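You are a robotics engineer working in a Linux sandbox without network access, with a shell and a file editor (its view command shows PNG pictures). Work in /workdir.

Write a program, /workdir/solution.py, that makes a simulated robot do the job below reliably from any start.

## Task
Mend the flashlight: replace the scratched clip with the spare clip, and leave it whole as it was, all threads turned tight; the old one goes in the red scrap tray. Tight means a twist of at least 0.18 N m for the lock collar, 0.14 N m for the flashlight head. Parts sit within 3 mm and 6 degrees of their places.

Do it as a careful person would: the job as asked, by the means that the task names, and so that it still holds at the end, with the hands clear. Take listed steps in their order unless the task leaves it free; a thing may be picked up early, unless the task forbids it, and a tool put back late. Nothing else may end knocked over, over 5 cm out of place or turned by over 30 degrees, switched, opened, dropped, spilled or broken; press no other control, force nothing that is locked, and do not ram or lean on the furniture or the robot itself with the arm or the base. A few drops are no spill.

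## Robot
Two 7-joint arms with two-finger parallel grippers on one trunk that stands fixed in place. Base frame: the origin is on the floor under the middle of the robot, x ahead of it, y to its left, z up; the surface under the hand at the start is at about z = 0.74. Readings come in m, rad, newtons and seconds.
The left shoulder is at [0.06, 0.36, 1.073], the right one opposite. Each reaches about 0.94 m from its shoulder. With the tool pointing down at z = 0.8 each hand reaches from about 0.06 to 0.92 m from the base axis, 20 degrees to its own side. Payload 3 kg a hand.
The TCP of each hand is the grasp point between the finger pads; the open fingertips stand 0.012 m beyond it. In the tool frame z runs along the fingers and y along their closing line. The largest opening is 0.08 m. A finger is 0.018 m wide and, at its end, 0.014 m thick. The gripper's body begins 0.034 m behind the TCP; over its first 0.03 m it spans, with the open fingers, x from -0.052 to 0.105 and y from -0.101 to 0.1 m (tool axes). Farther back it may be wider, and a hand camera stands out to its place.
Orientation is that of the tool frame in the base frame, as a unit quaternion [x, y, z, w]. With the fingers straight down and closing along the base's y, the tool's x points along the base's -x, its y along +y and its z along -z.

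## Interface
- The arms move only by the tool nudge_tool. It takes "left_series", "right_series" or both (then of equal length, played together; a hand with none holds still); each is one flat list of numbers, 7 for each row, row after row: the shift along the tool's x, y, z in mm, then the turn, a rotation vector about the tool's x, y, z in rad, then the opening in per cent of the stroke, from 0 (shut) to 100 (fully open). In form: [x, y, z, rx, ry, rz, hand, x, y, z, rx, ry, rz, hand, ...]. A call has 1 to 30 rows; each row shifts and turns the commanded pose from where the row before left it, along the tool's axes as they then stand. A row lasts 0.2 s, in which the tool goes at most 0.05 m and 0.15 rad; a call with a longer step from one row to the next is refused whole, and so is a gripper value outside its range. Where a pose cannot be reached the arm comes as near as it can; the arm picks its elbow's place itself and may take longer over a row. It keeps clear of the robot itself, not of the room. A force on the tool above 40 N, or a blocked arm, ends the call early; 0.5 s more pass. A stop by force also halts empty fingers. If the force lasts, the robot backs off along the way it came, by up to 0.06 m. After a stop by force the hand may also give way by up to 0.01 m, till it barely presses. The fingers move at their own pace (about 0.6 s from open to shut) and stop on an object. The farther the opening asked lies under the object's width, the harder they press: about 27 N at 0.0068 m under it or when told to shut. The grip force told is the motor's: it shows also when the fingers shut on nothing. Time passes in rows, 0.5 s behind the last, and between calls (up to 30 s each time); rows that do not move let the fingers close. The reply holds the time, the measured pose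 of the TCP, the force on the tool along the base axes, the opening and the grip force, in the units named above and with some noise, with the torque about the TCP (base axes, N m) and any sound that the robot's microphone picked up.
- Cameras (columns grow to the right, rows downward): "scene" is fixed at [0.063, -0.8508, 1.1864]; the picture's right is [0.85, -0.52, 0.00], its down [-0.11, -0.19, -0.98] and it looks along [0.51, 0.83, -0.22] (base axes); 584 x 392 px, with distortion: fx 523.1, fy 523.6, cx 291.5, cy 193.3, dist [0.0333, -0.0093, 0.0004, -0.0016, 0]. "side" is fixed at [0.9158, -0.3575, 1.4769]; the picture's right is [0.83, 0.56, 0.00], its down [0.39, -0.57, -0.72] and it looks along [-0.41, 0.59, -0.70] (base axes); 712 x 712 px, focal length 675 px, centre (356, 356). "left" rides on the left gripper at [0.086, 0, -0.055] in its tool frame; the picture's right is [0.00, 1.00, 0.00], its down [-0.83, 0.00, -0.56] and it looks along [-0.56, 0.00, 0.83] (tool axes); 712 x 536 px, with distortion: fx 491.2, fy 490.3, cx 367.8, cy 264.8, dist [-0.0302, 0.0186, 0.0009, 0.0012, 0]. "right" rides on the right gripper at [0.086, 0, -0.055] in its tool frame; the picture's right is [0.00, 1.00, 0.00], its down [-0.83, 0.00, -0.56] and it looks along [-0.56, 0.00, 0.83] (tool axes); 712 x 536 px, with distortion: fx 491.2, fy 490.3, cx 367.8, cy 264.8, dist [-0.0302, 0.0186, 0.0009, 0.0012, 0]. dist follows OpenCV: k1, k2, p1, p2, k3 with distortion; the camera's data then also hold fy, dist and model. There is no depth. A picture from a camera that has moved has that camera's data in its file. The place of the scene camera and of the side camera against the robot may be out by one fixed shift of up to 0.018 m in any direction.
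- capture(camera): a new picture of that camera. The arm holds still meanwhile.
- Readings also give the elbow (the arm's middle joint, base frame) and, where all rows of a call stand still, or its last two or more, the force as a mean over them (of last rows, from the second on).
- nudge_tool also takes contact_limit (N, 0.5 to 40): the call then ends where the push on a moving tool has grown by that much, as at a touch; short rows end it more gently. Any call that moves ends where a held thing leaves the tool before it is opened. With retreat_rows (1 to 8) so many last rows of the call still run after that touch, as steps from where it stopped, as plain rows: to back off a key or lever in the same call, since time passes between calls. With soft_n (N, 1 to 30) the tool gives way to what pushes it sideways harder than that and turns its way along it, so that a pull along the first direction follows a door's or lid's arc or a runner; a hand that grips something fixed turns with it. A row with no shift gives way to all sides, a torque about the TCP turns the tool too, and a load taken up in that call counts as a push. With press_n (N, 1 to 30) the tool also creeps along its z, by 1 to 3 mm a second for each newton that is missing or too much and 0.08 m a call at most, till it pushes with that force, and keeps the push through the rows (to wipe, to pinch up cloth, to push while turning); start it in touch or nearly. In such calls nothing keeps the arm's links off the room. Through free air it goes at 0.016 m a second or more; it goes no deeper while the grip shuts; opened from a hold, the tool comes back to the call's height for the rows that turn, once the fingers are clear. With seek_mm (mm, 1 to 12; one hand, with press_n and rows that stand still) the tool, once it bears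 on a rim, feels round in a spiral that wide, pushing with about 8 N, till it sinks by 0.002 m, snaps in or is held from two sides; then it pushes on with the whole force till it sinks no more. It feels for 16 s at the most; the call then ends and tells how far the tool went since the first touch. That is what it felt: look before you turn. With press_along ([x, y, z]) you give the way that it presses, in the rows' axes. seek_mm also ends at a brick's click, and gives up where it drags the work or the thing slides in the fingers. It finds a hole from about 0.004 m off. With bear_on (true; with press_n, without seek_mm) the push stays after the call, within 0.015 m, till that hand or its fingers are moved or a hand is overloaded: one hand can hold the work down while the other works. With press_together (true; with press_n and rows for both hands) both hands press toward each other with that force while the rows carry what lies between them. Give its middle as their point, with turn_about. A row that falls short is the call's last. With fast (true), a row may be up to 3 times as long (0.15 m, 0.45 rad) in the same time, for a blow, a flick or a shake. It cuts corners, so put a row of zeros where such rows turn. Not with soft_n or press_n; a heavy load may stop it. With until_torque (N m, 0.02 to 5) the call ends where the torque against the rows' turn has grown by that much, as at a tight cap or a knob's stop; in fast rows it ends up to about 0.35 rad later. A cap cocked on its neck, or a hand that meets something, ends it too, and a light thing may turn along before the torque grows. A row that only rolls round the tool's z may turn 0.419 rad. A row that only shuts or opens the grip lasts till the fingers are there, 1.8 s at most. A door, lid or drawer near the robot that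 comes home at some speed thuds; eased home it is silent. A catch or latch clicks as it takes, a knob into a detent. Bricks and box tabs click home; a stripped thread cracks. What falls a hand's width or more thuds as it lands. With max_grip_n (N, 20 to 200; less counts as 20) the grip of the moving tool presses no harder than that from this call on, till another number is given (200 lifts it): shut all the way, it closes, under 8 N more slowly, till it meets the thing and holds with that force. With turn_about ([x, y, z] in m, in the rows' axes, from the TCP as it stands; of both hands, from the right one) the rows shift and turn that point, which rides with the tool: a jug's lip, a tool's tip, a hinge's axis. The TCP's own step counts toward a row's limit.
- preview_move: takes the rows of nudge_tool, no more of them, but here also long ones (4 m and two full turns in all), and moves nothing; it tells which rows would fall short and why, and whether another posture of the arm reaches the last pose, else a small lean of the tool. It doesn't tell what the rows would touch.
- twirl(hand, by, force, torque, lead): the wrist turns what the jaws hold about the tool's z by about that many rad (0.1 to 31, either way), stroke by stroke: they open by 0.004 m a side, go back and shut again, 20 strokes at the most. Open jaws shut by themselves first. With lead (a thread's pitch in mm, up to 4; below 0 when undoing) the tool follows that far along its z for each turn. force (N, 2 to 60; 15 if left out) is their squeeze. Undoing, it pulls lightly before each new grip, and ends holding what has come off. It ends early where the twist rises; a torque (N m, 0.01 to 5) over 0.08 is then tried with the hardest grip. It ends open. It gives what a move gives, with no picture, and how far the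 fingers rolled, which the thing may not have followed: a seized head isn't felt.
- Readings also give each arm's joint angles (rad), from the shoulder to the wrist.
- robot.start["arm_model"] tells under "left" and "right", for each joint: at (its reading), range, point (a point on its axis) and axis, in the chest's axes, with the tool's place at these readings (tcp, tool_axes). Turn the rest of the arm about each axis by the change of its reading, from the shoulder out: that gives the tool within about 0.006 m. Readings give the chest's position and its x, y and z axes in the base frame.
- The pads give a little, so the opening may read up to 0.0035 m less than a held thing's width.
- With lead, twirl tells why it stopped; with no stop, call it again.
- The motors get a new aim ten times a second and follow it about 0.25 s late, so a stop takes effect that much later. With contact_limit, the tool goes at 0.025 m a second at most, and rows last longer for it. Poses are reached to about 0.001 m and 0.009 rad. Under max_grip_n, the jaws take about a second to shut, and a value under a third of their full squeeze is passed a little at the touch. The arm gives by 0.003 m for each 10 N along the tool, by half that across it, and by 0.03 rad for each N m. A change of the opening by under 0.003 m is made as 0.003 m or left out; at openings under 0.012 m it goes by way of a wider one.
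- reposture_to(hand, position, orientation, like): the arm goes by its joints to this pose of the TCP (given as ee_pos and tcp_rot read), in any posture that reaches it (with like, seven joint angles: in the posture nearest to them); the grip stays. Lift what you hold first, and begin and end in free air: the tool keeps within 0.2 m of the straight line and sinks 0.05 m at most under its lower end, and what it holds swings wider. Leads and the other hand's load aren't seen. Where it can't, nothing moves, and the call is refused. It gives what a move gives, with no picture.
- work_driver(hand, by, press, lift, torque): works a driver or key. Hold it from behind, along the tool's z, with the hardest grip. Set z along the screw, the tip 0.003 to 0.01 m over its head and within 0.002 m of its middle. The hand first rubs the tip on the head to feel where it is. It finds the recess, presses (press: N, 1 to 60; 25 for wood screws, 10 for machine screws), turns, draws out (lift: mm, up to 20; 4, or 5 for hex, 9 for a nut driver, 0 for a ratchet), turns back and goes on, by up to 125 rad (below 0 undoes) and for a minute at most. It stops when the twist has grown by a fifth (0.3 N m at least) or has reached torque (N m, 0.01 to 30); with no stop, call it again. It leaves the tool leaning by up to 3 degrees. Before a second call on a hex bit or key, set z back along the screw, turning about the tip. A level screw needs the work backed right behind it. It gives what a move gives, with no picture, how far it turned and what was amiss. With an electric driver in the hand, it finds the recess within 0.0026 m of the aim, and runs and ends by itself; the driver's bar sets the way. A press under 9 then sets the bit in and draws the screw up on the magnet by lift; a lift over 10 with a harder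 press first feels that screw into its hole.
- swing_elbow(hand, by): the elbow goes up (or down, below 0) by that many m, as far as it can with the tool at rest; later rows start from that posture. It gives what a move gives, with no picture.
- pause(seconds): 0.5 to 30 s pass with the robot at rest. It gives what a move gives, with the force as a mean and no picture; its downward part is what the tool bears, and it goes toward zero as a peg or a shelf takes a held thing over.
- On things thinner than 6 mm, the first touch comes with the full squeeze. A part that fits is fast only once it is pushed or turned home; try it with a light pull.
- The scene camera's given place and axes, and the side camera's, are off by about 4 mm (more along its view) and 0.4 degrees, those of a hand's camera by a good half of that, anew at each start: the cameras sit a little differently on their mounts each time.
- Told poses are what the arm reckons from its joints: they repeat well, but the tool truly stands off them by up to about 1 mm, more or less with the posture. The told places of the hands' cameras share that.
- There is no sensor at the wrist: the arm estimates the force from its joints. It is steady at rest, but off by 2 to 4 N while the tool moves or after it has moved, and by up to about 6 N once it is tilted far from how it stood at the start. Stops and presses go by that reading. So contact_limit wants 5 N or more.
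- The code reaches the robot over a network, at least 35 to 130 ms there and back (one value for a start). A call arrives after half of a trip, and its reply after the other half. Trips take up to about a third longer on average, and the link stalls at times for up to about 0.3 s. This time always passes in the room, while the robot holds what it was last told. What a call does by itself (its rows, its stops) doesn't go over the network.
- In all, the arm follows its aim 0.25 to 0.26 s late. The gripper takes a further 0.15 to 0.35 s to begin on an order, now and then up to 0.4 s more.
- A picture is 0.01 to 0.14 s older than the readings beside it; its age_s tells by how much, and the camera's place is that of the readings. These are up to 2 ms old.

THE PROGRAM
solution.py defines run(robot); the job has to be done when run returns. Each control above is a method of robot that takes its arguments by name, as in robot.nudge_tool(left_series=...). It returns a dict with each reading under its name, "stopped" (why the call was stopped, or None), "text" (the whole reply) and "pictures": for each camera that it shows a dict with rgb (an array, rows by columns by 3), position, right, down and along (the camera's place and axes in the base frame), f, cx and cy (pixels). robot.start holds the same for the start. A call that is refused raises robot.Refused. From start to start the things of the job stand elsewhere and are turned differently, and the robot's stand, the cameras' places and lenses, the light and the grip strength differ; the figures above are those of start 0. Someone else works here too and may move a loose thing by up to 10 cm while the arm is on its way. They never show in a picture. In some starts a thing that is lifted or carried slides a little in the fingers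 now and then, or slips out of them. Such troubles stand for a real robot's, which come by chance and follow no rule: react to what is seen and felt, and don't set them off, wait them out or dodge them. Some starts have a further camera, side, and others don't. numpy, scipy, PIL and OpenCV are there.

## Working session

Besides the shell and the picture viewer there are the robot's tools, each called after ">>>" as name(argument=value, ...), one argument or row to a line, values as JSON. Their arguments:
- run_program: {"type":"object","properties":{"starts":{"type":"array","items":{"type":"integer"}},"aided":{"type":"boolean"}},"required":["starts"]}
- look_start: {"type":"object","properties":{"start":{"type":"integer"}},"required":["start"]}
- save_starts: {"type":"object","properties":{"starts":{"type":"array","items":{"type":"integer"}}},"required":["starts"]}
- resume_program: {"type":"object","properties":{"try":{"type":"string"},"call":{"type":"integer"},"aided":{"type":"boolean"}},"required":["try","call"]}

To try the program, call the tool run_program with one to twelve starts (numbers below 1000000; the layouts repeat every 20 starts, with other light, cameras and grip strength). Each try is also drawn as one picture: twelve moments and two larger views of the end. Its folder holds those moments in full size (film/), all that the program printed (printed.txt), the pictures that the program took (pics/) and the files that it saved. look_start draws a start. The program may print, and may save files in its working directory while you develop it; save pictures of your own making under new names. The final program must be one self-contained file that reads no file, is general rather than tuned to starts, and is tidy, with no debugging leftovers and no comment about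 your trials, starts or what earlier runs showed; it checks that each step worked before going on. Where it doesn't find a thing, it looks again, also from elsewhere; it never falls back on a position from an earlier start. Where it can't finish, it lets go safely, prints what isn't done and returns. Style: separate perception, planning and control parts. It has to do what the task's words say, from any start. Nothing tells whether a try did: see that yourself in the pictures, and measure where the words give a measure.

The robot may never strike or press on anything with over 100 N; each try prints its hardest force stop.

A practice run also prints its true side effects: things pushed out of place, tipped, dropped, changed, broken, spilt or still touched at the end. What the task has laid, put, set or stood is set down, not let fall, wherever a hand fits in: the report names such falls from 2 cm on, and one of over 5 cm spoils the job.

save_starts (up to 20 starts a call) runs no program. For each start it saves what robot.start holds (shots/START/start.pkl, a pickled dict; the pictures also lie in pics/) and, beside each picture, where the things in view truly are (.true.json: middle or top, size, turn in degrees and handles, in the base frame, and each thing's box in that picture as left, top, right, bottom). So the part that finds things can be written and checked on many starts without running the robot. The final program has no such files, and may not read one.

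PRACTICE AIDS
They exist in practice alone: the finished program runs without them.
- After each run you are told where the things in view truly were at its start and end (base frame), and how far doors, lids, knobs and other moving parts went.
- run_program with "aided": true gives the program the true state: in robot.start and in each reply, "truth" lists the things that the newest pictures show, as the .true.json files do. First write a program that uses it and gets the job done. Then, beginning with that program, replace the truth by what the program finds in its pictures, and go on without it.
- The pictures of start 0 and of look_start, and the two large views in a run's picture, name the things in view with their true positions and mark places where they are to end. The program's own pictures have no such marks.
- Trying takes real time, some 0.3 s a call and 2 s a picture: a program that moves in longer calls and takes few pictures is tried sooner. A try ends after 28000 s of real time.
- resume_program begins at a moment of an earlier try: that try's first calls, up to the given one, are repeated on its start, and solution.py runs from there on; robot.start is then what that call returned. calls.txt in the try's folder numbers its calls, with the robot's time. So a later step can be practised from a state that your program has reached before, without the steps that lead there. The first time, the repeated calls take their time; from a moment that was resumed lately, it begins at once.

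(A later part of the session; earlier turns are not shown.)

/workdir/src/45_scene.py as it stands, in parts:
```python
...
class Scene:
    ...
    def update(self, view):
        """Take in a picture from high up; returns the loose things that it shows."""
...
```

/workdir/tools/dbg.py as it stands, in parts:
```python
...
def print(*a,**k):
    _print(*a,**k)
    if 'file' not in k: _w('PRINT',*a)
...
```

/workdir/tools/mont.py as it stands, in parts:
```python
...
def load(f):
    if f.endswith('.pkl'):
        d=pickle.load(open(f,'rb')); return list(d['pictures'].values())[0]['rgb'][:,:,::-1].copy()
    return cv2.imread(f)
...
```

View /workdir/runs/024_start26/film.png

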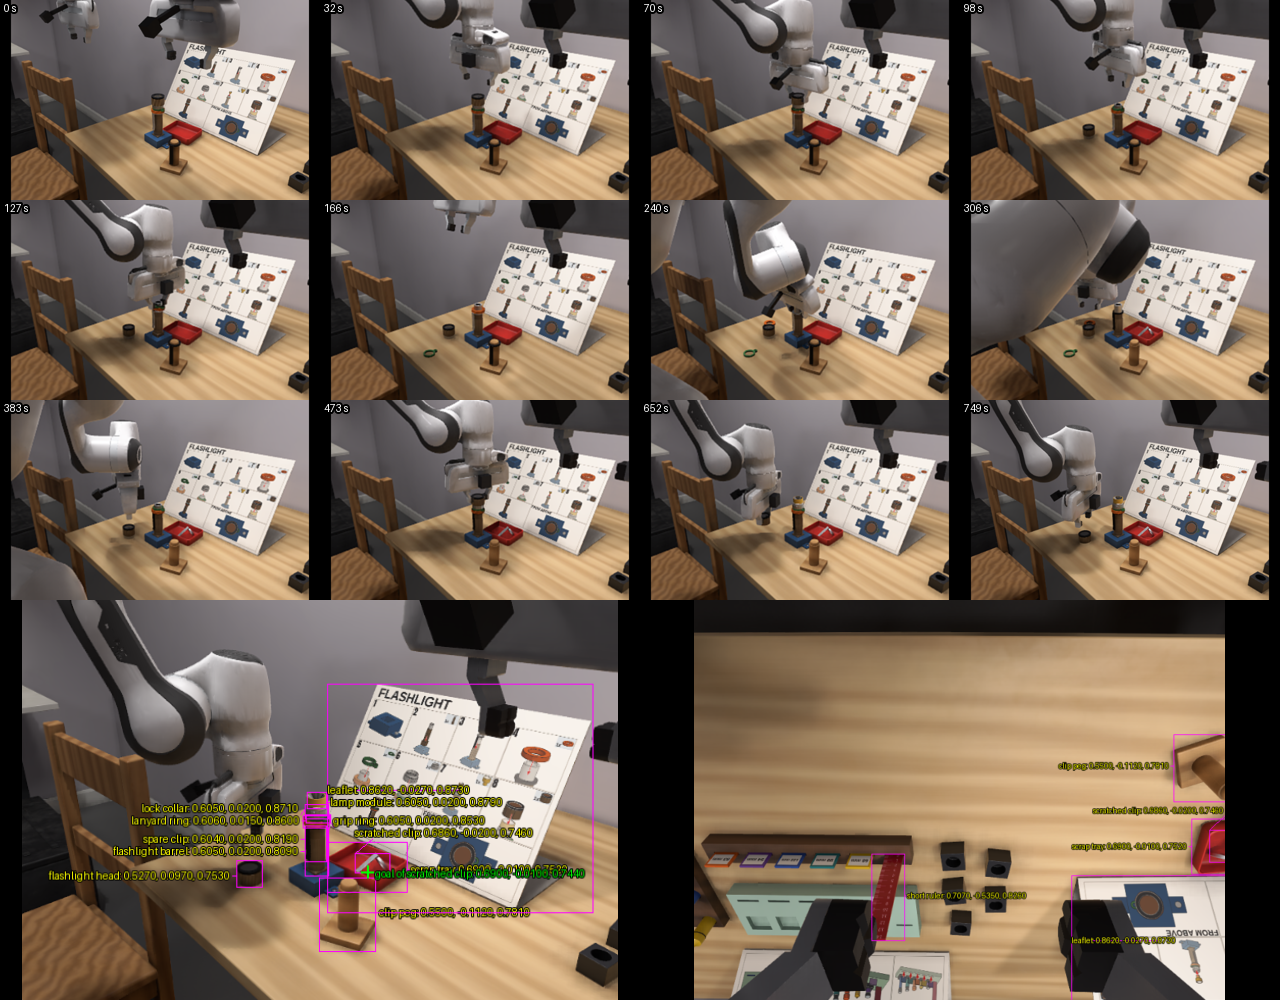

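```bash
cd /workdir; grep -n "measure_whole\|measure_seated\|try_twist" runs/024_start26/log.txt | cut -c1-230; grep measure_whole runs/024_start2[178]/log.txt | cut -c1-230;  awk 'NR>=440 && NR<=520' runs/024_start26/log.txt | cut -c1-180 | grep -v "regrip"
```

```text
16:      measure_whole (True, ['[605.6 19.9 863.0] y0.0 t0.0', '[605.6 19.9 857.0] y0.5 t0.0', '[605.6 19.9 845.0] y1.0 t0.0'])
25:      measure_seated ('top', '[605.7 20.1 863.0] y0.0 t0.0')
68:      measure_seated ('top', False)
90:      measure_seated ('lanyard ring', '[605.6 20.3 857.0] y-0.1 t0.0')
113:      measure_seated ('lanyard ring', '[605.9 19.8 857.0] y0.1 t0.0')
142:      measure_seated ('grip ring', '[605.9 19.5 849.0] y0.4 t0.0')
183:      measure_seated ('scratched clip', '[604.4 20.0 842.6] y0.2 t0.0')
254:      measure_seated ('spare clip', '[605.1 20.6 845.0] y2.9 t0.0')
290:      measure_seated ('grip ring', '[605.1 19.9 849.0] y2.0 t0.0')
323:      measure_seated ('lanyard ring', '[605.4 20.5 857.0] y3.1 t0.0')
355:      measure_seated ('top', '[604.3 19.7 866.2] y-0.0 t0.0')
361:      measure_seated ('top', '[605.1 19.6 866.2] y-0.0 t0.0')
388:#258 t469 l set_fingers<try_twist<tighten<screw_on<close_up [605.0 19.3 897.2] y-97.9 l0.2 gap38.6 G45 Fz 0.0 Tz 0.2  
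389:#259 t469 l roll<try_twist<tighten<screw_on<close_up [605.0 19.4 897.2] y-98.8 l0.3 gap38.6 G45 Fz -0.5 Tz 0.18  
390:#260 t470 l roll<try_twist<tighten<screw_on<close_up [605.1 19.4 897.2] y-99.2 l0.2 gap38.6 G45 Fz -0.1 Tz 0.2  
391:#261 t471 l roll<try_twist<tighten<screw_on<close_up [605.1 19.4 897.2] y-100.0 l0.3 gap38.6 G46 Fz 0.0 Tz 0.11  
392:#262 t472 l roll<try_twist<tighten<screw_on<close_up [605.1 19.4 897.2] y-100.8 l0.2 gap38.6 G45 Fz -0.3 Tz 0.17  
393:#263 t472 l roll<try_twist<tighten<screw_on<close_up [605.2 19.4 897.2] y-101.3 l0.2 gap38.6 G45 Fz -0.1 Tz 0.07  
394:#264 t473 l roll<try_twist<tighten<screw_on<close_up [605.2 19.4 897.2] y-102.2 l0.2 gap38.6 G45 Fz -0.5 Tz 0.06  
395:#265 t474 l roll<try_twist<tighten<screw_on<close_up [605.2 19.4 897.2] y-102.7 l0.2 gap38.6 G45 Fz 0.0 Tz 0.21  
396:#266 t475 l roll<try_twist<tighten<screw_on<close_up [605.2 19.4 897.2] y-103.6 l0.1 gap38.6 G45 Fz 0.3 Tz 0.17  
397:#267 t475 l steady_twist<try_twist<tighten<screw_on<close_up [605.2 19.4 897.2] y-103.6 l0.1 gap38.6 G45 Fz 0.5 Tz 0.16  
398:#268 t476 l set_fingers<try_twist<tighten<screw_on<close_up [605.2 19.4 897.1] y-103.6 l0.1 gap53.4 G0 Fz 0.4 Tz 0.14  
399:#269 t477 l steady_twist<try_twist<tighten<screw_on<close_up [605.2 19.4 897.2] y-103.6 l0.1 gap53.4 G0 Fz 0.4 Tz 0.14  
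400:      try_twist 0.02
406:#275 t486 l set_fingers<try_twist<tighten<screw_on<close_up [605.1 19.5 897.2] y-89.0 l0.2 gap38.6 G44 Fz 1.4 Tz -0.02  
407:#276 t486 l roll<try_twist<tighten<screw_on<close_up [605.1 19.4 897.2] y-89.5 l0.2 gap38.6 G45 Fz 0.9 Tz 0.03  
408:#277 t487 l roll<try_twist<tighten<screw_on<close_up [605.2 19.4 897.2] y-90.0 l0.2 gap38.6 G45 Fz 0.6 Tz -0.06  
409:#278 t488 l roll<try_twist<tighten<screw_on<close_up [605.3 19.5 897.2] y-90.5 l0.2 gap38.6 G45 Fz 1.1 Tz 0.26  
410:#279 t489 l roll<try_twist<tighten<screw_on<close_up [605.3 19.5 897.2] y-91.2 l0.2 gap38.6 G45 Fz 1.5 Tz 0.3  
411:#280 t489 l roll<try_twist<tighten<screw_on<close_up [605.4 19.5 897.2] y-91.9 l0.2 gap38.6 G45 Fz 2.0 Tz 0.34  
412:#281 t490 l roll<try_twist<tighten<screw_on<close_up [605.4 19.5 897.2] y-92.6 l0.2 gap38.6 G44 Fz 1.2 Tz 0.16  
413:#282 t491 l roll<try_twist<tighten<screw_on<close_up [605.4 19.5 897.2] y-93.2 l0.0 gap38.6 G45 Fz 1.3 Tz 0.33  
414:#283 t492 l roll<try_twist<tighten<screw_on<close_up [605.5 19.5 897.2] y-93.9 l0.0 gap38.6 G45 Fz 1.8 Tz 0.35  
415:#284 t492 l steady_twist<try_twist<tighten<screw_on<close_up [605.5 19.5 897.2] y-93.9 l0.0 gap38.6 G45 Fz 1.8 Tz 0.34  
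416:#285 t494 l set_fingers<try_twist<tighten<screw_on<close_up [605.5 19.5 897.1] y-94.5 l0.0 gap53.4 G0 Fz 1.9 Tz 0.12  
417:#286 t494 l steady_twist<try_twist<tighten<screw_on<close_up [605.4 19.5 897.1] y-94.5 l0.0 gap53.4 G0 Fz 1.8 Tz 0.13  
418:      try_twist 0.22
419:#287 t496 l set_fingers<try_twist<tighten<screw_on<close_up [605.4 19.5 897.2] y-94.5 l0.0 gap38.6 G45 Fz 1.8 Tz 0.13  
420:#288 t497 l roll<try_twist<tighten<screw_on<close_up [605.4 19.5 897.2] y-94.8 l0.0 gap38.6 G46 Fz 1.9 Tz 0.28  
421:#289 t498 l roll<try_twist<tighten<screw_on<close_up [605.4 19.5 897.2] y-95.3 l0.0 gap38.6 G45 Fz 1.9 Tz 0.28  
422:#290 t498 l roll<try_twist<tighten<screw_on<close_up [605.4 19.6 897.2] y-96.0 l0.2 gap38.6 G45 Fz 0.9 Tz 0.19  
423:#291 t499 l roll<try_twist<tighten<screw_on<close_up [605.4 19.6 897.2] y-96.6 l0.0 gap38.6 G45 Fz 1.3 Tz 0.24  
424:#292 t500 l roll<try_twist<tighten<screw_on<close_up [605.4 19.5 897.2] y-97.2 l0.0 gap38.6 G45 Fz 0.8 Tz 0.41  
425:#293 t501 l roll<try_twist<tighten<screw_on<close_up [605.4 19.5 897.2] y-97.9 l0.0 gap38.6 G45 Fz 0.7 Tz 0.45  
426:#294 t501 l roll<try_twist<tighten<screw_on<close_up [605.4 19.5 897.2] y-98.9 l0.2 gap38.6 G45 Fz 0.4 Tz 0.38  
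427:#295 t502 l roll<try_twist<tighten<screw_on<close_up [605.4 19.5 897.2] y-99.5 l0.1 gap38.6 G45 Fz 0.8 Tz 0.35  
428:#296 t503 l steady_twist<try_twist<tighten<screw_on<close_up [605.4 19.5 897.2] y-99.5 l0.1 gap38.6 G45 Fz 0.6 Tz 0.35  
429:#297 t504 l set_fingers<try_twist<tighten<screw_on<close_up [605.4 19.5 897.2] y-100.0 l0.2 gap53.6 G0 Fz 0.8 Tz 0.08  
430:#298 t505 l steady_twist<try_twist<tighten<screw_on<close_up [605.4 19.5 897.1] y-100.0 l0.0 gap53.6 G0 Fz 0.7 Tz 0.08  
431:      try_twist 0.27
432:#299 t506 l set_fingers<try_twist<tighten<screw_on<close_up [605.4 19.5 897.2] y-100.0 l0.2 gap38.6 G44 Fz 0.9 Tz 0.08  
433:#300 t507 l roll<try_twist<tighten<screw_on<close_up [605.4 19.5 897.2] y-100.1 l0.2 gap38.6 G45 Fz 0.6 Tz 0.22  
434:#301 t508 l roll<try_twist<tighten<screw_on<close_up [605.4 19.5 897.1] y-100.9 l0.2 gap38.6 G46 Fz 0.3 Tz 0.39  
435:#302 t509 l roll<try_twist<tighten<screw_on<close_up [605.4 19.5 897.1] y-101.3 l0.1 gap38.6 G45 Fz -0.1 Tz 0.39  
436:#303 t509 l roll<try_twist<tighten<screw_on<close_up [605.4 19.5 897.1] y-101.9 l0.1 gap38.6 G45 Fz -0.1 Tz 0.39  
437:#304 t510 l roll<try_twist<tighten<screw_on<close_up [605.4 19.5 897.1] y-103.0 l0.2 gap38.6 G45 Fz -0.2 Tz 0.25  
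438:#305 t511 l roll<try_twist<tighten<screw_on<close_up [605.4 19.5 897.1] y-103.5 l0.2 gap38.6 G45 Fz 0.5 Tz 0.33  
439:#306 t512 l roll<try_twist<tighten<screw_on<close_up [605.4 19.5 897.1] y-104.2 l0.2 gap38.6 G45 Fz -0.1 Tz 0.53  
440:#307 t512 l steady_twist<try_twist<tighten<screw_on<close_up [605.4 19.5 897.1] y-104.2 l0.2 gap38.6 G45 Fz -0.1 Tz 0.53  
441:#308 t514 l set_fingers<try_twist<tighten<screw_on<close_up [605.4 19.6 897.1] y-104.7 l0.2 gap53.4 G0 Fz -0.4 Tz 0.14  
442:#309 t514 l steady_twist<try_twist<tighten<screw_on<close_up [605.4 19.5 897.1] y-104.7 l0.2 gap53.4 G0 Fz -0.4 Tz 0.14  
443:      try_twist 0.39
444:#310 t516 l set_fingers<try_twist<tighten<screw_on<close_up [605.3 19.4 897.1] y-104.6 l0.1 gap38.6 G45 Fz -0.3 Tz 0.16  
445:#311 t516 l roll<try_twist<tighten<screw_on<close_up [605.3 19.4 897.1] y-104.7 l0.1 gap38.6 G46 Fz -0.4 Tz 0.36  
446:#312 t517 l roll<try_twist<tighten<screw_on<close_up [605.4 19.4 897.1] y-104.8 l0.1 gap38.6 G46 Fz -0.3 Tz 0.64  
447:#313 t518 l steady_twist<try_twist<tighten<screw_on<close_up [605.3 19.4 897.1] y-105.0 l0.1 gap38.6 G45 Fz -0.4 Tz 0.63  
448:#314 t519 l set_fingers<try_twist<tighten<screw_on<close_up [605.4 19.5 897.1] y-105.9 l0.1 gap53.6 G0 Fz 0.0 Tz -0.05  
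449:#315 t520 l steady_twist<try_twist<tighten<screw_on<close_up [605.3 19.4 897.1] y-105.9 l0.1 gap53.6 G0 Fz -0.1 Tz -0.06  
450:      try_twist 0.69
460:      measure_whole (True, ['[605.1 19.6 862.9] y0.0 t0.0', '[605.1 19.6 857.0] y6.2 t0.0', '[605.1 19.6 845.0] y3.5 t0.0'])
467:      measure_seated ('top', '[605.5 19.8 862.9] y0.0 t0.0')
runs/024_start21/log.txt:      measure_whole (True, ['[754.8 69.7 863.0] y0.0 t0.0', '[754.8 69.7 857.0] y0.8 t0.0', '[754.8 69.7 845.0] y0.7 t0.0'])
runs/024_start21/log.txt:      measure_whole (False, ['[754.4 69.4 863.0] y0.0 t0.0', '[754.4 69.4 857.0] y3.8 t0.0', '[754.4 69.4 845.0] y3.0 t0.0'])
runs/024_start21/log.txt:      measure_whole (True, ['[754.4 69.4 862.8] y0.0 t0.0', '[754.4 69.4 857.0] y4.3 t0.0', '[754.4 69.4 845.0] y-2.3 t0.0'])
runs/024_start27/log.txt:      measure_whole (True, ['[754.6 119.8 863.0] y0.0 t0.0', '[754.6 119.8 857.0] y0.5 t0.0', '[754.6 119.8 845.0] y0.2 t0.0'])
runs/024_start27/log.txt:      measure_whole (True, ['[754.7 119.9 862.9] y0.0 t0.0', '[754.7 119.9 857.0] y1.1 t0.0', '[754.7 119.9 845.0] y-0.9 t0.0'])
runs/024_start28/log.txt:      measure_whole (True, ['[754.7 19.4 863.0] y0.0 t0.0', '[754.7 19.4 857.0] y0.1 t0.0', '[754.7 19.4 845.0] y1.0 t0.0'])
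runs/024_start28/log.txt:      measure_whole (True, ['[754.8 19.7 862.9] y0.0 t0.0', '[754.8 19.7 857.0] y-0.9 t0.0', '[754.8 19.7 845.0] y2.6 t0.0'])
#307 t512 l steady_twist<try_twist<tighten<screw_on<close_up [605.4 19.5 897.1] y-104.2 l0.2 gap38.6 G45 Fz -0.1 Tz 0.53  
#308 t514 l set_fingers<try_twist<tighten<screw_on<close_up [605.4 19.6 897.1] y-104.7 l0.2 gap53.4 G0 Fz -0.4 Tz 0.14  
#309 t514 l steady_twist<try_twist<tighten<screw_on<close_up [605.4 19.5 897.1] y-104.7 l0.2 gap53.4 G0 Fz -0.4 Tz 0.14  
      try_twist 0.39
#310 t516 l set_fingers<try_twist<tighten<screw_on<close_up [605.3 19.4 897.1] y-104.6 l0.1 gap38.6 G45 Fz -0.3 Tz 0.16  
#311 t516 l roll<try_twist<tighten<screw_on<close_up [605.3 19.4 897.1] y-104.7 l0.1 gap38.6 G46 Fz -0.4 Tz 0.36  
#312 t517 l roll<try_twist<tighten<screw_on<close_up [605.4 19.4 897.1] y-104.8 l0.1 gap38.6 G46 Fz -0.3 Tz 0.64  
#313 t518 l steady_twist<try_twist<tighten<screw_on<close_up [605.3 19.4 897.1] y-105.0 l0.1 gap38.6 G45 Fz -0.4 Tz 0.63  
#314 t519 l set_fingers<try_twist<tighten<screw_on<close_up [605.4 19.5 897.1] y-105.9 l0.1 gap53.6 G0 Fz 0.0 Tz -0.05  
#315 t520 l steady_twist<try_twist<tighten<screw_on<close_up [605.3 19.4 897.1] y-105.9 l0.1 gap53.6 G0 Fz -0.1 Tz -0.06  
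      try_twist 0.69
#316 t522 l lift<screw_on<close_up [605.6 19.5 941.7] y-105.9 l0.1 gap53.6 G0 Fz -0.3 Tz 0.16  
#317 t527 l travel<look_down_on<look_round<misplaced<close_up [604.8 19.6 971.6] y36.6 l0.2 gap53.6 G0 Fz 1.3 Tz -0.07  
      look v060 #318 look_down_on<look_round<misplaced<close_up 
#319 t530 l travel<look_down_on<look_round<misplaced<close_up [604.8 19.4 936.0] y-31.9 l0.4 gap53.6 G0 Fz 1.1 Tz 0.04  
      look v061 #320 look_down_on<look_round<misplaced<close_up 
#321 t534 l travel<look_down_on<look_round<misplaced<close_up [605.1 19.8 970.5] y-100.8 l0.3 gap53.6 G0 Fz 0.6 Tz 0.11  
      look v062 #322 look_down_on<look_round<misplaced<close_up 
#323 t538 l travel<look_down_on<look_round<misplaced<close_up [605.3 19.9 936.4] y-169.6 l0.3 gap53.6 G0 Fz 0.3 Tz 0.25  
      look v063 #324 look_down_on<look_round<misplaced<close_up 
      measure_whole (True, ['[605.1 19.6 862.9] y0.0 t0.0', '[605.1 19.6 857.0] y6.2 t0.0', '[605.1 19.6 845.0] y3.5 t0.0'])
#325 t544 l travel<look_down_on<overviews<survey<take<close_up [515.0 -10.7 1114.5] y-0.1 l14.4 gap53.6 G0 Fz -0.1 Tz -0.13  
      look v064 #326 look_down_on<overviews<survey<take<close_up 
      find_tray [688.7 -10.4 740.0] y97.5 t0.0
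#327 t550 l travel<look_down_on<inspect<grip_top<unscrew<take< [605.3 20.4 956.1] y-169.4 l0.3 gap53.6 G0 Fz 0.2 Tz 0.23  
      look v065 #328 look_down_on<inspect<grip_top<unscrew<take<close_u 
      measure_axis (True, array([605.5,  19.8]))
      measure_seated ('top', '[605.5 19.8 862.9] y0.0 t0.0')
#329 t552 l travel<close_on<grip_top<unscrew<take<close_up [605.8 19.7 941.3] y-169.4 l0.3 gap53.6 G0 Fz 0.2 Tz 0.29  
#330 t554 l lower<close_on<grip_top<unscrew<take<close_up [605.7 19.4 899.1] y-169.4 l0.3 gap53.6 G0 Fz 1.4 Tz 0.15  
#331 t556 l close_on<grip_top<unscrew<take<close_up [606.1 20.0 895.6] y-169.4 l0.3 gap53.6 G0 Fz 0.6 Tz 0.09  
#332 t558 l set_fingers<close_on<grip_top<unscrew<take<close_u [605.5 20.2 895.5] y-169.4 l0.3 gap39.4 G45 Fz 0.6 Tz 0.1  
#333 t560 l roll<unscrew<take<close_up [605.6 20.1 896.3] y10.4 l0.2 gap39.4 G45 Fz 0.7 Tz 0.2  
#337 t567 l roll<unscrew<take<close_up [605.6 20.1 896.7] y10.6 l0.2 gap39.4 G45 Fz 0.6 Tz 0.09  
#341 t574 l roll<unscrew<take<close_up [605.7 20.3 897.3] y10.4 l0.4 gap39.4 G45 Fz -0.5 Tz 0.09  
#345 t581 l roll<unscrew<take<close_up [605.4 20.0 897.8] y10.6 l0.3 gap39.4 G45 Fz 0.3 Tz 0.09  
#349 t589 l roll<unscrew<take<close_up [605.7 20.1 898.2] y10.8 l0.3 gap39.2 G45 Fz 0.8 Tz 0.06  
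#353 t596 l roll<unscrew<take<close_up [605.8 20.1 898.6] y10.9 l0.1 gap39.0 G45 Fz 0.2 Tz 0.19  
#357 t603 l roll<unscrew<take<close_up [605.6 20.6 899.1] y10.6 l0.0 gap39.0 G45 Fz -0.2 Tz 0.19  
      look v066 #358 comes_off<unscrew<take<close_up 
#359 t604 l lift<comes_off<unscrew<take<close_up [605.7 20.0 907.2] y10.3 l0.0 gap39.0 G44 Fz -0.4 Tz 0.12  
      look v067 #360 comes_off<unscrew<take<close_up 
      comes_off ('top', True)
#361 t606 l lift<unscrew<take<close_up [605.5 20.1 919.5] y10.3 l0.0 gap39.5 G45 Fz -0.4 Tz 0.09  
      choose_place ('bench', '[527.7 97.6 740.0] y-60.0 t0.0', 'tool', '[527.7 97.6 773.1] y-60.0 l0.0')
#362 t610 l travel<hover_over<put_on_bench<put<close_up [527.5 97.0 832.7] y-59.6 l0.1 gap39.4 G46 Fz 0.6 Tz 0.14  
      look v068 #363 check_load<hover_over<put_on_bench<put<close_up flashlight head [0.527, 0.097, 0.825] y82.0 t0
      fit_grasp top sup 0.83 change mm [ 0.1  0.1 -0.5] deg [-0.   0.1 -0. ] -> [527.6 97.1 800.1] y-59.6 t0.1
#364 t613 l travel<put_on_bench<put<close_up [527.2 97.0 812.3] y-60.1 l0.1 gap39.4 G46 Fz 0.8 Tz 0.19  
#365 t616 l lower<set_down<put_on_bench<put<close_up [527.3 97.8 767.1] y-60.1 l0.1 gap39.4 G46 Fz -0.3 Tz -0.01  
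PRINT Trying again: nothing bears the top.
#366 t618 l retreat<back_off<close_up [527.4 97.5 826.7] y-60.1 l0.1 gap39.4 G45 Fz 0.3 Tz 0.04  
#367 t622 l travel<look_down_on<overviews<survey<close_up [516.3 -9.7 1115.0] y-0.3 l14.5 gap39.4 G45 Fz 0.5 Tz 0.07  
      look v069 #368 look_down_on<overviews<survey<close_up flashlight head [0.514, -0.01, 1.107] y141.0 t14
      find_tray False
      choose_place ('bench', '[527.7 97.6 740.0] y-60.0 t0.0', 'tool', '[527.7 97.5 772.6] y-60.0 l0.1')
#369 t627 l travel<hover_over<put_on_bench<put<close_up [526.9 97.0 832.7] y-59.7 l0.2 gap39.4 G45 Fz 0.1 Tz 0.12  
      look v070 #370 check_load<hover_over<put_on_bench<put<close_up flashlight head [0.526, 0.097, 0.825] y82.0 t0
      fit_grasp top sup 0.82 change mm [ 0.  0. -0.] deg [-0. -0. -0.] -> [527.0 97.1 800.1] y-59.6 t0.2
#371 t629 l travel<put_on_bench<put<close_up [527.5 98.2 812.3] y-60.3 l0.2 gap39.4 G45 Fz -0.3 Tz 0.12  
#372 t633 l lower<set_down<put_on_bench<put<close_up [527.8 98.0 767.2] y-60.3 l0.2 gap39.4 G45 Fz -0.6 Tz 0.32  
PRINT Trying again: nothing bears the top.
#373 t635 l retreat<back_off<close_up [527.8 97.3 826.8] y-60.3 l0.2 gap39.4 G45 Fz -0.6 Tz 0.1  
```

```bash
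cd /workdir; cd tools; cat > t30.py <<'E'
import glob,pickle,sys,re
import numpy as np
def yaw(m): return np.degrees(np.arctan2(m[1,0],m[0,0]))
run,name,idx=sys.argv[1],sys.argv[2],int(sys.argv[3])
who={}
for l in open(f'/workdir/runs/{run}/log.txt'):
    if ' look v' in l: who[l.split()[1]]=l.split()[3]
last=None
for f in sorted(glob.glob(f'/workdir/runs/{run}/v*.pkl')):
    d=pickle.load(open(f,'rb')); t=d['truth'].get(name); pl,w,h=d['parts'][idx]
    if t and w is not None:
        cur=(pl,round(yaw(w)),t['yaw']+90)
        if cur!=last: print(f[-8:-4],who[f[-8:-4]][:40],cur)
        last=cur
E
python3 t30.py 024_start28 "grip ring" 2; python3 t30.py 024_start21 "grip ring" 2; python3 t30.py 024_start26 "lanyard ring" 1
```

```text
v002 look_down_on<look_round<calibrate<use<fi ('flashlight', 0, 0.0)
v008 comes_off<unscrew<take ('flashlight', 0, 1.0)
v020 check_load<hover_over<put_on_bench<put ('hand', 0, -7.0)
v021 look_down_on<overviews<survey<take ('bench', -20, -6.0)
v038 check_load<put_on_flashlight<put ('hand', -20, 17.0)
v039 check_load<thread_on<put_on_flashlight<p ('hand', 2, 17.0)
v040 look_down_on<inspect<put_on_flashlight<p ('flashlight', 2, 17.0)
v050 look_down_on<inspect<put_on_flashlight<p ('flashlight', 2, 18.0)
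v052 look_down_on<look_round<misplaced<close_ ('flashlight', 2, 15.0)
v002 look_down_on<look_round<calibrate<use<fi ('flashlight', 0, 0.0)
v008 comes_off<unscrew<take ('flashlight', 0, 2.0)
v013 comes_off<take ('flashlight', 0, 1.0)
v020 check_load<hover_over<put_on_bench<put ('hand', 0, -34.0)
v021 look_down_on<overviews<survey<take ('bench', -40, -34.0)
v038 check_load<put_on_flashlight<put ('hand', -40, 8.0)
v039 check_load<thread_on<put_on_flashlight<p ('hand', 2, 9.0)
v040 look_down_on<inspect<put_on_flashlight<p ('flashlight', 2, 9.0)
v052 look_down_on<inspect<put_on_flashlight<p ('flashlight', 2, 8.0)
v002 look_down_on<look_round<calibrate<use<fi ('flashlight', 0, 0.0)
v006 look_down_on<overviews<survey<take ('flashlight', 1, 0.0)
v016 comes_off<take ('flashlight', 0, 0.0)
v022 check_load<hover_over<put_on_bench<put ('hand', 0, 89.0)
v023 look_down_on<overviews<survey<take ('bench', 90, 90.0)
v024 look_down_on<inspect<take ('bench', 91, 90.0)
v029 look_down_on<look_round<calibrate<use<ta ('bench', 90, 90.0)
v051 check_load<put_on_flashlight<put ('hand', 90, 3.0)
v052 check_load<thread_on<put_on_flashlight<p ('hand', 2, 3.0)
v053 look_down_on<inspect<put_on_flashlight<p ('flashlight', 2, 3.0)
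v054 look_down_on<overviews<survey<take ('flashlight', 3, 3.0)
v064 look_down_on<overviews<survey<take<close ('flashlight', 6, 3.0)
v066 comes_off<unscrew<take<close_up ('flashlight', 6, 4.0)
```

```bash
cd /workdir/tools; cat > t31.py <<'E'
import glob,pickle,sys,re
import numpy as np
for d in sorted(glob.glob('/workdir/runs/02[134]_start*')):
    rows=[]
    who={}
    for l in open(d+'/log.txt'):
        if ' look v' in l: who[l.split()[1]]=l.split()[3]
    fs=sorted(glob.glob(d+'/v*.pkl')); before=after=first=None; seen={}
    for f in fs:
        x=pickle.load(open(f,'rb')); seen.update({k:v['yaw']+90 for k,v in x['truth'].items() if 'yaw' in v}); w=who[f[-8:-4]]
        g=lambda:[int(seen.get(n,999)) for n in ('flashlight barrel','spare clip','grip ring','lanyard ring')]+[int((seen.get('flashlight head',0)-seen.get('lock collar',0)+180)%360-180)]
        if 'screw_on' in w and before is None: before=g()
        if before is not None and 'screw_on' not in w and after is None and 'look_round' in w or before is not None and f==fs[-1] and after is None: after=g()
    tw=[float(l.split()[-1]) for l in open(d+'/log.txt') if l.strip().startswith('try_twist')]
    print(d[14:],'before',before,'after',after,tw)
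E
python3 t31.py
```

```text
021_start10 before None after None []
021_start11 before [0, 1, 2, 1, 0] after [-1, 0, 0, -1, 0] [-0.1, 0.18, 0.35, 0.24, 0.76]
021_start12 before [0, 0, 3, 0, 1] after [-1, 0, 2, -1, 0] [0.02, 0.04, 0.19, 0.16, 0.18, 0.51, 0.78]
021_start13 before [0, 0, 1, 2, 0] after [-1, -1, -1, 2, 0] [0.03, 0.17, 0.33, 0.51]
021_start14 before [0, 1, 2, 1, 1] after [-1, 0, 1, 0, 0] [0.56, 0.48, 0.72]
021_start15 before [1, 3, 2, 1, 0] after [-1, 1, 0, -1, 0] [0.27, 0.23, 0.12, 0.17, 0.46, 0.5]
021_start17 before [0, 1, 3, 1, 0] after [0, 0, 2, 0, 0] [0.24, 0.36, 0.42]
021_start2 before [0, 1, 3, 2, 0] after [-1, 0, 2, 1, 0] [0.14, 0.08, 0.17, 0.21, 0.22, 0.7]
021_start6 before [0, 2, 0, 1, 1] after [-1, 1, -2, -1, 0] [0.22, 0.29, 0.21, 0.07, 0.35, 0.42, 0.51]
021_start7 before [0, 3, 11, 3, 0] after [-1, 2, 10, 2, 0] [0.18, 0.03, 0.21, 0.34, 0.58]
021_start8 before [0, 2, 2, 1, 0] after [-1, 1, 1, 0, 0] [0.16, 0.18, 0.23, 0.2, 0.14, 0.43, 0.46]
021_start9 before [0, 2, 0, 2, 1] after [-1, 1, -1, 1, 0] [0.18, 0.22, 0.25, 0.53]
023_start21 before None after None []
023_start22 before [0, 1, 6, 2, 0] after [-1, 0, 5, 1, 0] [0.03, 0.44, 0.7, 0.43]
023_start23 before [0, 2, 3, 0, 1] after [-1, 0, 2, -1, 0] [0.5, 0.53, 0.43]
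023_start24 before [0, 1, 1, 1, 0] after [-1, 0, 0, -2, 0] [0.28, 0.57, 0.52]
023_start25 before [1, 2, 1, 2, 0] after [-1, 1, 0, 0, -1] [0.26, 0.31, 0.54]
023_start26 before [0, 2, 2, 1, 1] after [-1, 1, 3, -5, 0] [0.36, 0.27, 0.55]
023_start27 before [0, 2, 2, 2, 0] after [-1, 1, 1, 1, 0] [0.25, 0.43, 0.32]
023_start28 before None after None []
023_start29 before [0, 1, 2, 2, 0] after [-1, 0, 1, 1, 0] [0.52, 0.53, 0.44]
023_start30 before [0, 2, 3, 1, 0] after [0, 2, 2, 1, 0] [0.04, -0.02, 0.03, 0.16, 0.2, 0.24, 0.24, 0.57]
023_start31 before [0, 1, 1, 2, 0] after [-1, 0, 0, 0, 0] [0.42, 0.56, 0.53]
023_start32 before [1, 2, 3, 2, 0] after [-1, -1, 0, -1, 0] [0.23, 0.25, 0.45]
024_start21 before [0, 2, 8, 3, 0] after [0, 2, 8, 2, 0] [0.09, 0.04, 0.22, 0.39, 0.68]
024_start26 before [0, 3, 2, 3, 0] after [0, 3, 2, 3, 0] [0.02, 0.22, 0.27, 0.39, 0.69]
024_start27 before [1, 2, 5, 3, 0] after [0, 1, 4, 2, 0] [0.23, 0.25, 0.07, 0.32, 0.76]
024_start28 before [1, 3, 18, 2, 0] after [-1, 1, 15, 0, -1] [0.01, 0.03, 0.03, 0.54, 0.79, 0.51]
```

```bash
cd /workdir; grep -n "grip ring" runs/024_start28/log.txt | cut -c1-200; grep -n "PRINT\|STOP" runs/024_start2[178]/log.txt | cut -c1-220; grep -n "scratched clip" runs/024_start2[1678]/log.txt | grep measure_seated
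```

```text
102:      plan_pick ('grip ring', 'left', '[-0.0 -0.0 12.3] y0.0 l0.0', 'world', '[754.9 19.4 861.3] y0.0 l0.0')
106:      measure_seated ('grip ring', '[754.7 19.2 849.0] y0.2 t0.0')
114:      comes_off ('grip ring', True)
118:      look v020 #86 check_load<hover_over<put_on_bench<put grip ring [0.675, 0.158, 0.804] y-97.0 t0
119:      fit_grasp grip ring sup 0.98 change mm [-0.1  0.1  0.5] deg [ 0.2  1.1 -0. ] -> [674.6 157.9 799.8] y-19.6 t1.2
128:      find_part ('grip ring', '[673.8 158.1 740.0] y-20.1 t0.0')
160:      find_part ('grip ring', '[674.2 157.9 740.0] y-20.1 t0.0')
169:      find_part ('grip ring', '[673.9 158.2 740.0] y-20.1 t0.0')
219:      find_part ('grip ring', '[675.1 159.8 740.0] y-20.1 t0.0')
221:      plan_pick ('grip ring', 'right', '[-0.5 -0.5 13.7] y45.0 l10.0', 'world', '[674.5 159.6 753.7] y24.9 l10.0')
224:      find_part ('grip ring', '[674.7 159.3 740.0] y-20.1 t0.0')
232:      look v038 #154 check_load<put_on_flashlight<put grip ring [0.736, 0.037, 0.941] y-73.0 t0
233:      fit_grasp grip ring sup 1.00 change mm [-0.3  0.2 -0. ] deg [-0.  -0.3  0.1] -> [736.5 37.6 937.1] y1.8 t0.6
238:      look v039 #157 check_load<thread_on<put_on_flashlight<put grip ring [0.755, 0.019, 0.884] y-73.0 t0
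239:      fit_grasp grip ring sup 1.00 change mm [-0.1  0.   0.1] deg [ 0.  -0.1  0. ] -> [754.7 20.3 879.9] y1.8 t0.2
248:      measure_seated ('grip ring', '[754.5 20.5 849.0] y2.0 t0.0')
runs/024_start21/log.txt:64:#52 t102 l lower<set_down<put_on_bench<put [783.8 176.4 773.7] y-120.1 l0.3 gap38.5 G40 Fz 0.8 Tz 0.17 STOP the force on the tool changed by as much as was asked; the c 
runs/024_start21/log.txt:92:#70 t135 l lower<set_down<put_on_bench<put [663.0 164.3 752.7] y-20.0 l0.7 gap32.3 G40 Fz 2.9 Tz 0.07 STOP the force on the tool changed by as much as was asked; the c 
runs/024_start21/log.txt:121:#88 t166 l lower<set_down<put_on_bench<put [714.1 223.5 752.6] y-40.3 l0.1 gap41.8 G39 Fz 0.9 Tz 0.09 STOP the force on the tool changed by as much as was asked; the c 
runs/024_start21/log.txt:206:#137 t268 r lower<set_down<thread_on<put_on_flashlight<put [755.2 69.8 853.6] y20.6 l11.8 gap32.8 G40 Fz 1.5 Tz -0.03 STOP the force on the tool changed by as much as was asked; the c 
runs/024_start21/log.txt:242:#160 t310 l lower<set_down<thread_on<put_on_flashlight<put [754.3 68.9 861.9] y2.3 l0.6 gap41.8 G40 Fz 2.3 Tz 0.27 STOP the force on the tool changed by as much as was asked; the c 
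runs/024_start21/log.txt:275:#181 t345 l lower<set_down<thread_on<put_on_flashlight<put [755.6 68.4 870.2] y65.0 l0.7 gap33.0 G40 Fz 1.4 Tz 0.25 STOP the force on the tool changed by as much as was asked; the c 
runs/024_start21/log.txt:307:#202 t380 l lower<set_down<thread_on<put_on_flashlight<put [756.3 69.9 904.9] y29.7 l0.2 gap39.4 G40 Fz -0.9 Tz -0.04 STOP the force on the tool changed by as much as was asked; the c 
runs/024_start21/log.txt:313:#207 t385 l lower<set_down<thread_on<put_on_flashlight<put [756.8 69.5 905.0] y29.7 l0.2 gap39.4 G39 Fz 1.8 Tz 0.05 STOP the force on the tool changed by as much as was asked; the c 
runs/024_start21/log.txt:319:#212 t391 l lower<set_down<thread_on<put_on_flashlight<put [754.9 69.1 898.6] y29.5 l0.1 gap39.4 G39 Fz -0.2 Tz 0.06 STOP the force on the tool changed by as much as was asked; the c 
runs/024_start21/log.txt:358:#247 t450 l roll<screw_on<close_up [754.8 69.4 896.1] y-30.9 l0.2 gap39.6 G18 Fz -1.3 Tz -0.14 STOP the torque grew by the amount asked; the commanded pose is n 
runs/024_start21/log.txt:376:#264 t467 l roll<screw_on<close_up [754.8 70.1 896.3] y13.7 l0.2 gap39.8 G20 Fz 0.6 Tz -0.09 STOP the torque grew by the amount asked; the commanded pose is n 
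runs/024_start21/log.txt:394:#281 t484 l roll<screw_on<close_up [754.7 69.7 896.7] y4.0 l0.2 gap38.9 G13 Fz 1.1 Tz -0.1 STOP the torque grew by the amount asked; the commanded pose is n 
runs/024_start21/log.txt:454:PRINT The flashlight is mended.
runs/024_start27/log.txt:66:#53 t102 l lower<set_down<put_on_bench<put [809.7 215.4 773.8] y-140.2 l0.1 gap38.6 G41 Fz 2.8 Tz 0.0 STOP the force on the tool changed by as much as was asked; the c 
runs/024_start27/log.txt:94:#71 t136 l lower<set_down<put_on_bench<put [662.5 171.6 752.7] y-40.1 l0.4 gap33.1 G41 Fz 1.6 Tz 0.07 STOP the force on the tool changed by as much as was asked; the c 
runs/024_start27/log.txt:123:#89 t166 l lower<set_down<put_on_bench<put [719.0 250.6 752.8] y-40.2 l1.0 gap41.9 G41 Fz 0.7 Tz -0.03 STOP the force on the tool changed by as much as was asked; the c 
runs/024_start27/log.txt:204:#131 t246 l lower<set_down<thread_on<put_on_flashlight<put [752.2 121.1 854.0] y-14.2 l25.1 gap32.6 G41 Fz 1.7 Tz 0.04 STOP the force on the tool changed by as much as was asked; the c 
runs/024_start27/log.txt:238:#152 t281 l lower<set_down<thread_on<put_on_flashlight<put [754.3 120.1 861.6] y2.5 l0.7 gap41.9 G41 Fz 1.1 Tz 0.14 STOP the force on the tool changed by as much as was asked; the c 
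runs/024_start27/log.txt:271:#173 t315 l lower<set_down<thread_on<put_on_flashlight<put [754.4 118.2 869.7] y64.3 l0.8 gap33.1 G41 Fz 2.7 Tz 0.02 STOP the force on the tool changed by as much as was asked; the c 
runs/024_start27/log.txt:303:#194 t352 l lower<set_down<thread_on<put_on_flashlight<put [754.1 119.3 898.8] y44.9 l0.3 gap39.7 G41 Fz 0.2 Tz 0.09 STOP the force on the tool changed by as much as was asked; the c 
runs/024_start27/log.txt:342:#229 t410 l roll<screw_on<close_up [754.9 120.2 895.3] y-12.3 l0.3 gap40.3 G19 Fz 1.2 Tz -0.06 STOP the torque grew by the amount asked; the commanded pose is n 
runs/024_start27/log.txt:419:PRINT The flashlight is mended.
runs/024_start28/log.txt:64:#52 t98 l lower<set_down<put_on_bench<put [755.0 129.9 773.5] y-100.1 l0.1 gap38.6 G38 Fz -0.4 Tz 0.06 STOP the force on the tool changed by as much as was asked; the c 
runs/024_start28/log.txt:92:#70 t130 l lower<set_down<put_on_bench<put [653.7 74.9 752.7] y-0.2 l0.8 gap32.3 G38 Fz 0.8 Tz 0.0 STOP the force on the tool changed by as much as was asked; the c 
runs/024_start28/log.txt:121:#88 t160 l lower<set_down<put_on_bench<put [675.4 157.9 752.4] y-20.2 l1.0 gap40.7 G33 Fz 1.6 Tz 0.05 STOP the force on the tool changed by as much as was asked; the c 
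runs/024_start28/log.txt:208:#139 t261 r lower<set_down<thread_on<put_on_flashlight<put [756.3 20.9 852.4] y2.6 l5.6 gap33.8 G38 Fz -0.7 Tz -0.07 STOP the force on the tool changed by as much as was asked; the c 
runs/024_start28/log.txt:242:#160 t295 r lower<set_down<thread_on<put_on_flashlight<put [754.5 19.6 863.5] y47.8 l9.7 gap41.8 G38 Fz 0.6 Tz 0.08 STOP the force on the tool changed by as much as was asked; the c 
runs/024_start28/log.txt:277:#183 t334 l lower<set_down<thread_on<put_on_flashlight<put [755.5 20.1 873.5] y-87.9 l2.2 gap32.3 G38 Fz 2.7 Tz 0.16 STOP the force on the tool changed by as much as was asked; the c 
runs/024_start28/log.txt:309:#204 t369 l lower<set_down<thread_on<put_on_flashlight<put [754.5 18.4 899.6] y44.7 l9.9 gap39.7 G38 Fz 2.6 Tz 0.03 STOP the force on the tool changed by as much as was asked; the c 
runs/024_start28/log.txt:332:#223 t403 l roll<screw_on<close_up [754.8 19.7 897.4] y-144.8 l0.1 gap40.6 G23 Fz -0.2 Tz -0.09 STOP the torque grew by the amount asked; the commanded pose is n 
runs/024_start28/log.txt:354:#244 t431 l roll<screw_on<close_up [754.3 19.5 896.4] y-163.3 l0.3 gap38.8 G22 Fz -1.5 Tz 0.19 STOP the torque grew by the amount asked; the commanded pose is n 
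runs/024_start28/log.txt:372:#261 t451 l roll<screw_on<close_up [754.7 19.6 895.9] y-163.1 l0.3 gap39.6 G19 Fz 0.3 Tz 0.22 STOP the torque grew by the amount asked; the commanded pose is n 
runs/024_start28/log.txt:390:#278 t469 l roll<screw_on<close_up [754.7 19.3 896.0] y-50.2 l0.1 gap39.5 G20 Fz 1.6 Tz -0.01 STOP the torque grew by the amount asked; the commanded pose is n 
runs/024_start28/log.txt:429:PRINT The flashlight is mended.
runs/024_start21/log.txt:136:      measure_seated ('scratched clip', '[754.6 69.5 845.0] y1.1 t0.0')
runs/024_start26/log.txt:183:      measure_seated ('scratched clip', '[604.4 20.0 842.6] y0.2 t0.0')
runs/024_start27/log.txt:138:      measure_seated ('scratched clip', '[754.7 119.5 845.0] y0.9 t0.0')
runs/024_start28/log.txt:136:      measure_seated ('scratched clip', '[754.7 19.2 845.0] y1.3 t0.0')
```

```bash
cd /workdir; sed -n 283,322p runs/024_start21/log.txt | cut -c1-200; cd tools; cat > t32.py <<'E'
import glob,pickle,sys,re
import numpy as np
def yaw(m): return np.degrees(np.arctan2(m[1,1],m[0,1]))-90
for name,idx in (('grip ring',2),('lanyard ring',1)):
  rows=[]
  for d in sorted(glob.glob('/workdir/runs/02[134]_start*')):
    prev=None; was=False
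    for f in sorted(glob.glob(d+'/v*.pkl')):
        x=pickle.load(open(f,'rb')); t=x['truth'].get(name)
        if not t: continue
        held=x['parts'][idx][0]=='hand'
        if held and not was: rows.append((round((yaw(x['tool'])-t['yaw']-90)%180),round(x['gap']*1000,1)))
        was=held
  print(name,sorted(rows))
E
python3 t32.py | sed 's/np.float64//g'
```

```text
      look v046 #187 look_down_on<overviews<survey<take 
      find_part ('top', '[784.5 176.1 740.0] y-120.0 t0.0')
      find_tray [683.6 -29.5 740.0] y169.2 t0.0
      plan_pick ('top', 'left', '[-0.0 -0.0 33.0] y30.0 l0.0', 'world', '[784.5 176.1 773.0] y-90.0 l0.0')
#188 t358 l travel<look_down_on<inspect<take [784.5 175.3 832.8] y-90.0 l0.1 gap47.1 G0 Fz 1.2 Tz -0.05  
      look v047 #189 look_down_on<inspect<take 
      find_part ('top', '[783.6 176.1 740.0] y-120.0 t0.0')
#190 t360 l travel<close_on<take [783.6 176.1 817.6] y-90.0 l0.1 gap54.1 G0 Fz -1.2 Tz 0.07  
#191 t362 l lower<close_on<take [783.8 175.9 776.1] y-90.0 l0.2 gap54.1 G0 Fz 1.5 Tz 0.12  
#192 t364 l close_on<take [783.8 175.9 772.8] y-90.0 l0.1 gap54.1 G0 Fz -0.1 Tz -0.01  
#193 t365 l set_fingers<close_on<take [783.8 175.9 772.9] y-90.0 l0.1 gap39.6 G40 Fz -0.1 Tz 0.01  
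#194 t367 l lift<take [783.2 176.0 785.1] y-90.0 l0.1 gap39.6 G40 Fz -1.7 Tz -0.18  
      choose_place ('flashlight', '[755.4 69.4 863.0] y0.0 t0.0', 'tool', '[755.5 69.6 895.9] y30.0 l0.1')
#195 t372 l travel<put_on_flashlight<put [742.6 91.1 969.6] y29.9 l0.2 gap39.4 G40 Fz -0.5 Tz 0.11  
      look v048 #196 check_load<put_on_flashlight<put flashlight head [0.743, 0.091, 0.961] y70.0 t0
      fit_grasp top sup 0.93 change mm [-0.   0.  -0.4] deg [-0.  -0.1 -0.2] -> [742.6 91.0 937.1] y0.4 t0.3
      measure_axis (True, array([755.2,  69.3]))
      choose_place ('flashlight', '[755.2 69.3 863.0] y0.0 t0.0', 'tool', '[755.3 69.5 895.5] y29.8 l0.1')
#197 t374 l thread_on<put_on_flashlight<put [755.2 69.3 934.3] y30.1 l0.2 gap39.4 G40 Fz -1.0 Tz 0.07  
#198 t376 l lower<thread_on<put_on_flashlight<put [755.4 69.1 912.7] y30.1 l0.2 gap39.4 G40 Fz 0.5 Tz 0.04  
      look v049 #199 check_load<thread_on<put_on_flashlight<put flashlight head [0.756, 0.069, 0.905] y70.0 t0
      fit_grasp top sup 0.90 change mm [ 0.3  0.  -0.1] deg [-0.   0.1 -0.1] -> [755.1 68.9 880.3] y0.4 t0.1
#200 t377 l thread_on<put_on_flashlight<put [755.3 69.2 910.6] y29.5 l0.4 gap39.4 G40 Fz 1.0 Tz -0.01  
#201 t378 l thread_on<put_on_flashlight<put [756.3 70.1 907.0] y29.7 l0.2 gap39.4 G40 Fz 2.1 Tz 0.05  
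#202 t380 l lower<set_down<thread_on<put_on_flashlight<put [756.3 69.9 904.9] y29.7 l0.2 gap39.4 G40 Fz -0.9 Tz -0.04 STOP the force on the tool changed by as much as was asked; the c 
#203 t381 l lift<thread_on<put_on_flashlight<put [755.5 70.5 913.3] y29.7 l0.2 gap39.4 G39 Fz -1.0 Tz -0.1  
      look v050 #204 check_load<thread_on<put_on_flashlight<put flashlight head [0.756, 0.071, 0.905] y69.0 t0
      fit_grasp top sup 0.91 change mm [ 0.1  0.  -0. ] deg [-0.   0.1 -0. ] -> [755.1 70.3 881.0] y-0.1 t0.1
#205 t383 l thread_on<put_on_flashlight<put [756.6 69.8 909.8] y29.7 l0.2 gap39.4 G39 Fz 0.3 Tz 0.03  
#206 t384 l thread_on<put_on_flashlight<put [756.6 69.9 906.9] y29.7 l0.2 gap39.4 G39 Fz 0.7 Tz 0.09  
#207 t385 l lower<set_down<thread_on<put_on_flashlight<put [756.8 69.5 905.0] y29.7 l0.2 gap39.4 G39 Fz 1.8 Tz 0.05 STOP the force on the tool changed by as much as was asked; the c 
#208 t386 l lift<thread_on<put_on_flashlight<put [757.2 70.5 912.6] y29.7 l0.2 gap39.4 G39 Fz -0.4 Tz -0.08  
      look v051 #209 check_load<thread_on<put_on_flashlight<put flashlight head [0.757, 0.071, 0.904] y69.0 t0
      fit_grasp top sup 0.93 change mm [ 0.  0. -0.] deg [-0. -0. -0.] -> [756.7 70.3 880.3] y-0.1 t0.1
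#210 t388 l thread_on<put_on_flashlight<put [754.4 69.0 910.7] y29.5 l0.5 gap39.4 G39 Fz -0.5 Tz -0.01  
#211 t389 l thread_on<put_on_flashlight<put [754.0 68.9 906.2] y29.5 l0.5 gap39.4 G39 Fz 0.2 Tz 0.1  
#212 t391 l lower<set_down<thread_on<put_on_flashlight<put [754.9 69.1 898.6] y29.5 l0.1 gap39.4 G39 Fz -0.2 Tz 0.06 STOP the force on the tool changed by as much as was asked; the c 
#213 t392 l set_fingers<let_go<put_on_flashlight<put [754.9 69.1 898.5] y29.5 l0.1 gap53.2 G0 Fz -0.1 Tz 0.04  
#214 t394 l lift<let_go<put_on_flashlight<put [754.3 68.9 943.5] y29.5 l0.1 gap53.2 G0 Fz -1.9 Tz -0.15  
#215 t395 l travel<look_down_on<inspect<put_on_flashlight<put [754.3 68.9 959.1] y29.5 l0.2 gap53.2 G0 Fz 1.3 Tz -0.16  
grip ring [(0, 42.0), (0, 42.1), (1, 41.9), (1, 42.2), (14, 40.5), (14, 40.7), (14, 40.8), (29, 41.7), (30, 41.6), (30, 41.8), (165, 40.5), (167, 41.0), (171, 41.6), (174, 41.8), (174, 41.8), (178, 41.8), (178, 41.8), (178, 41.9), (178, 41.9), (178, 42.2), (178, 42.2), (178, 42.2), (179, 41.6), (179, 41.6), (179, 41.8), (179, 41.9), (179, 41.9), (179, 41.9), (179, 41.9), (179, 42.0), (179, 42.0), (179, 42.0), (179, 42.0), (179, 42.0), (179, 42.0), (179, 42.0), (179, 42.1), (179, 42.1), (179, 42.1), (179, 42.1), (179, 42.1), (179, 42.1), (179, 42.1), (179, 42.2), (179, 42.2), (180, 41.8), (180, 41.9), (180, 41.9), (180, 42.0), (180, 42.0), (180, 42.1)]
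lanyard ring [(53, 32.3), (59, 33.2), (61, 32.9), (61, 33.0), (61, 33.1), (61, 33.1), (61, 33.2), (62, 33.1), (62, 33.1), (62, 33.1), (62, 33.1), (62, 33.2), (62, 33.2), (62, 33.2), (62, 33.3), (62, 33.3), (62, 33.3), (62, 33.3), (62, 33.3), (62, 33.3), (62, 33.3), (62, 33.3), (62, 33.4), (62, 33.4), (62, 33.4), (62, 33.5), (63, 33.2), (63, 33.4), (63, 33.5), (90, 32.2), (90, 32.2), (90, 32.2), (90, 32.2), (90, 32.3), (90, 32.3), (90, 32.3), (90, 32.3), (90, 32.3), (90, 32.3), (90, 32.3), (90, 32.3), (90, 32.4), (90, 32.4), (90, 32.4), (90, 32.4), (90, 32.4), (90, 32.4), (90, 32.4), (90, 32.5), (90, 32.5), (91, 32.3)]
```

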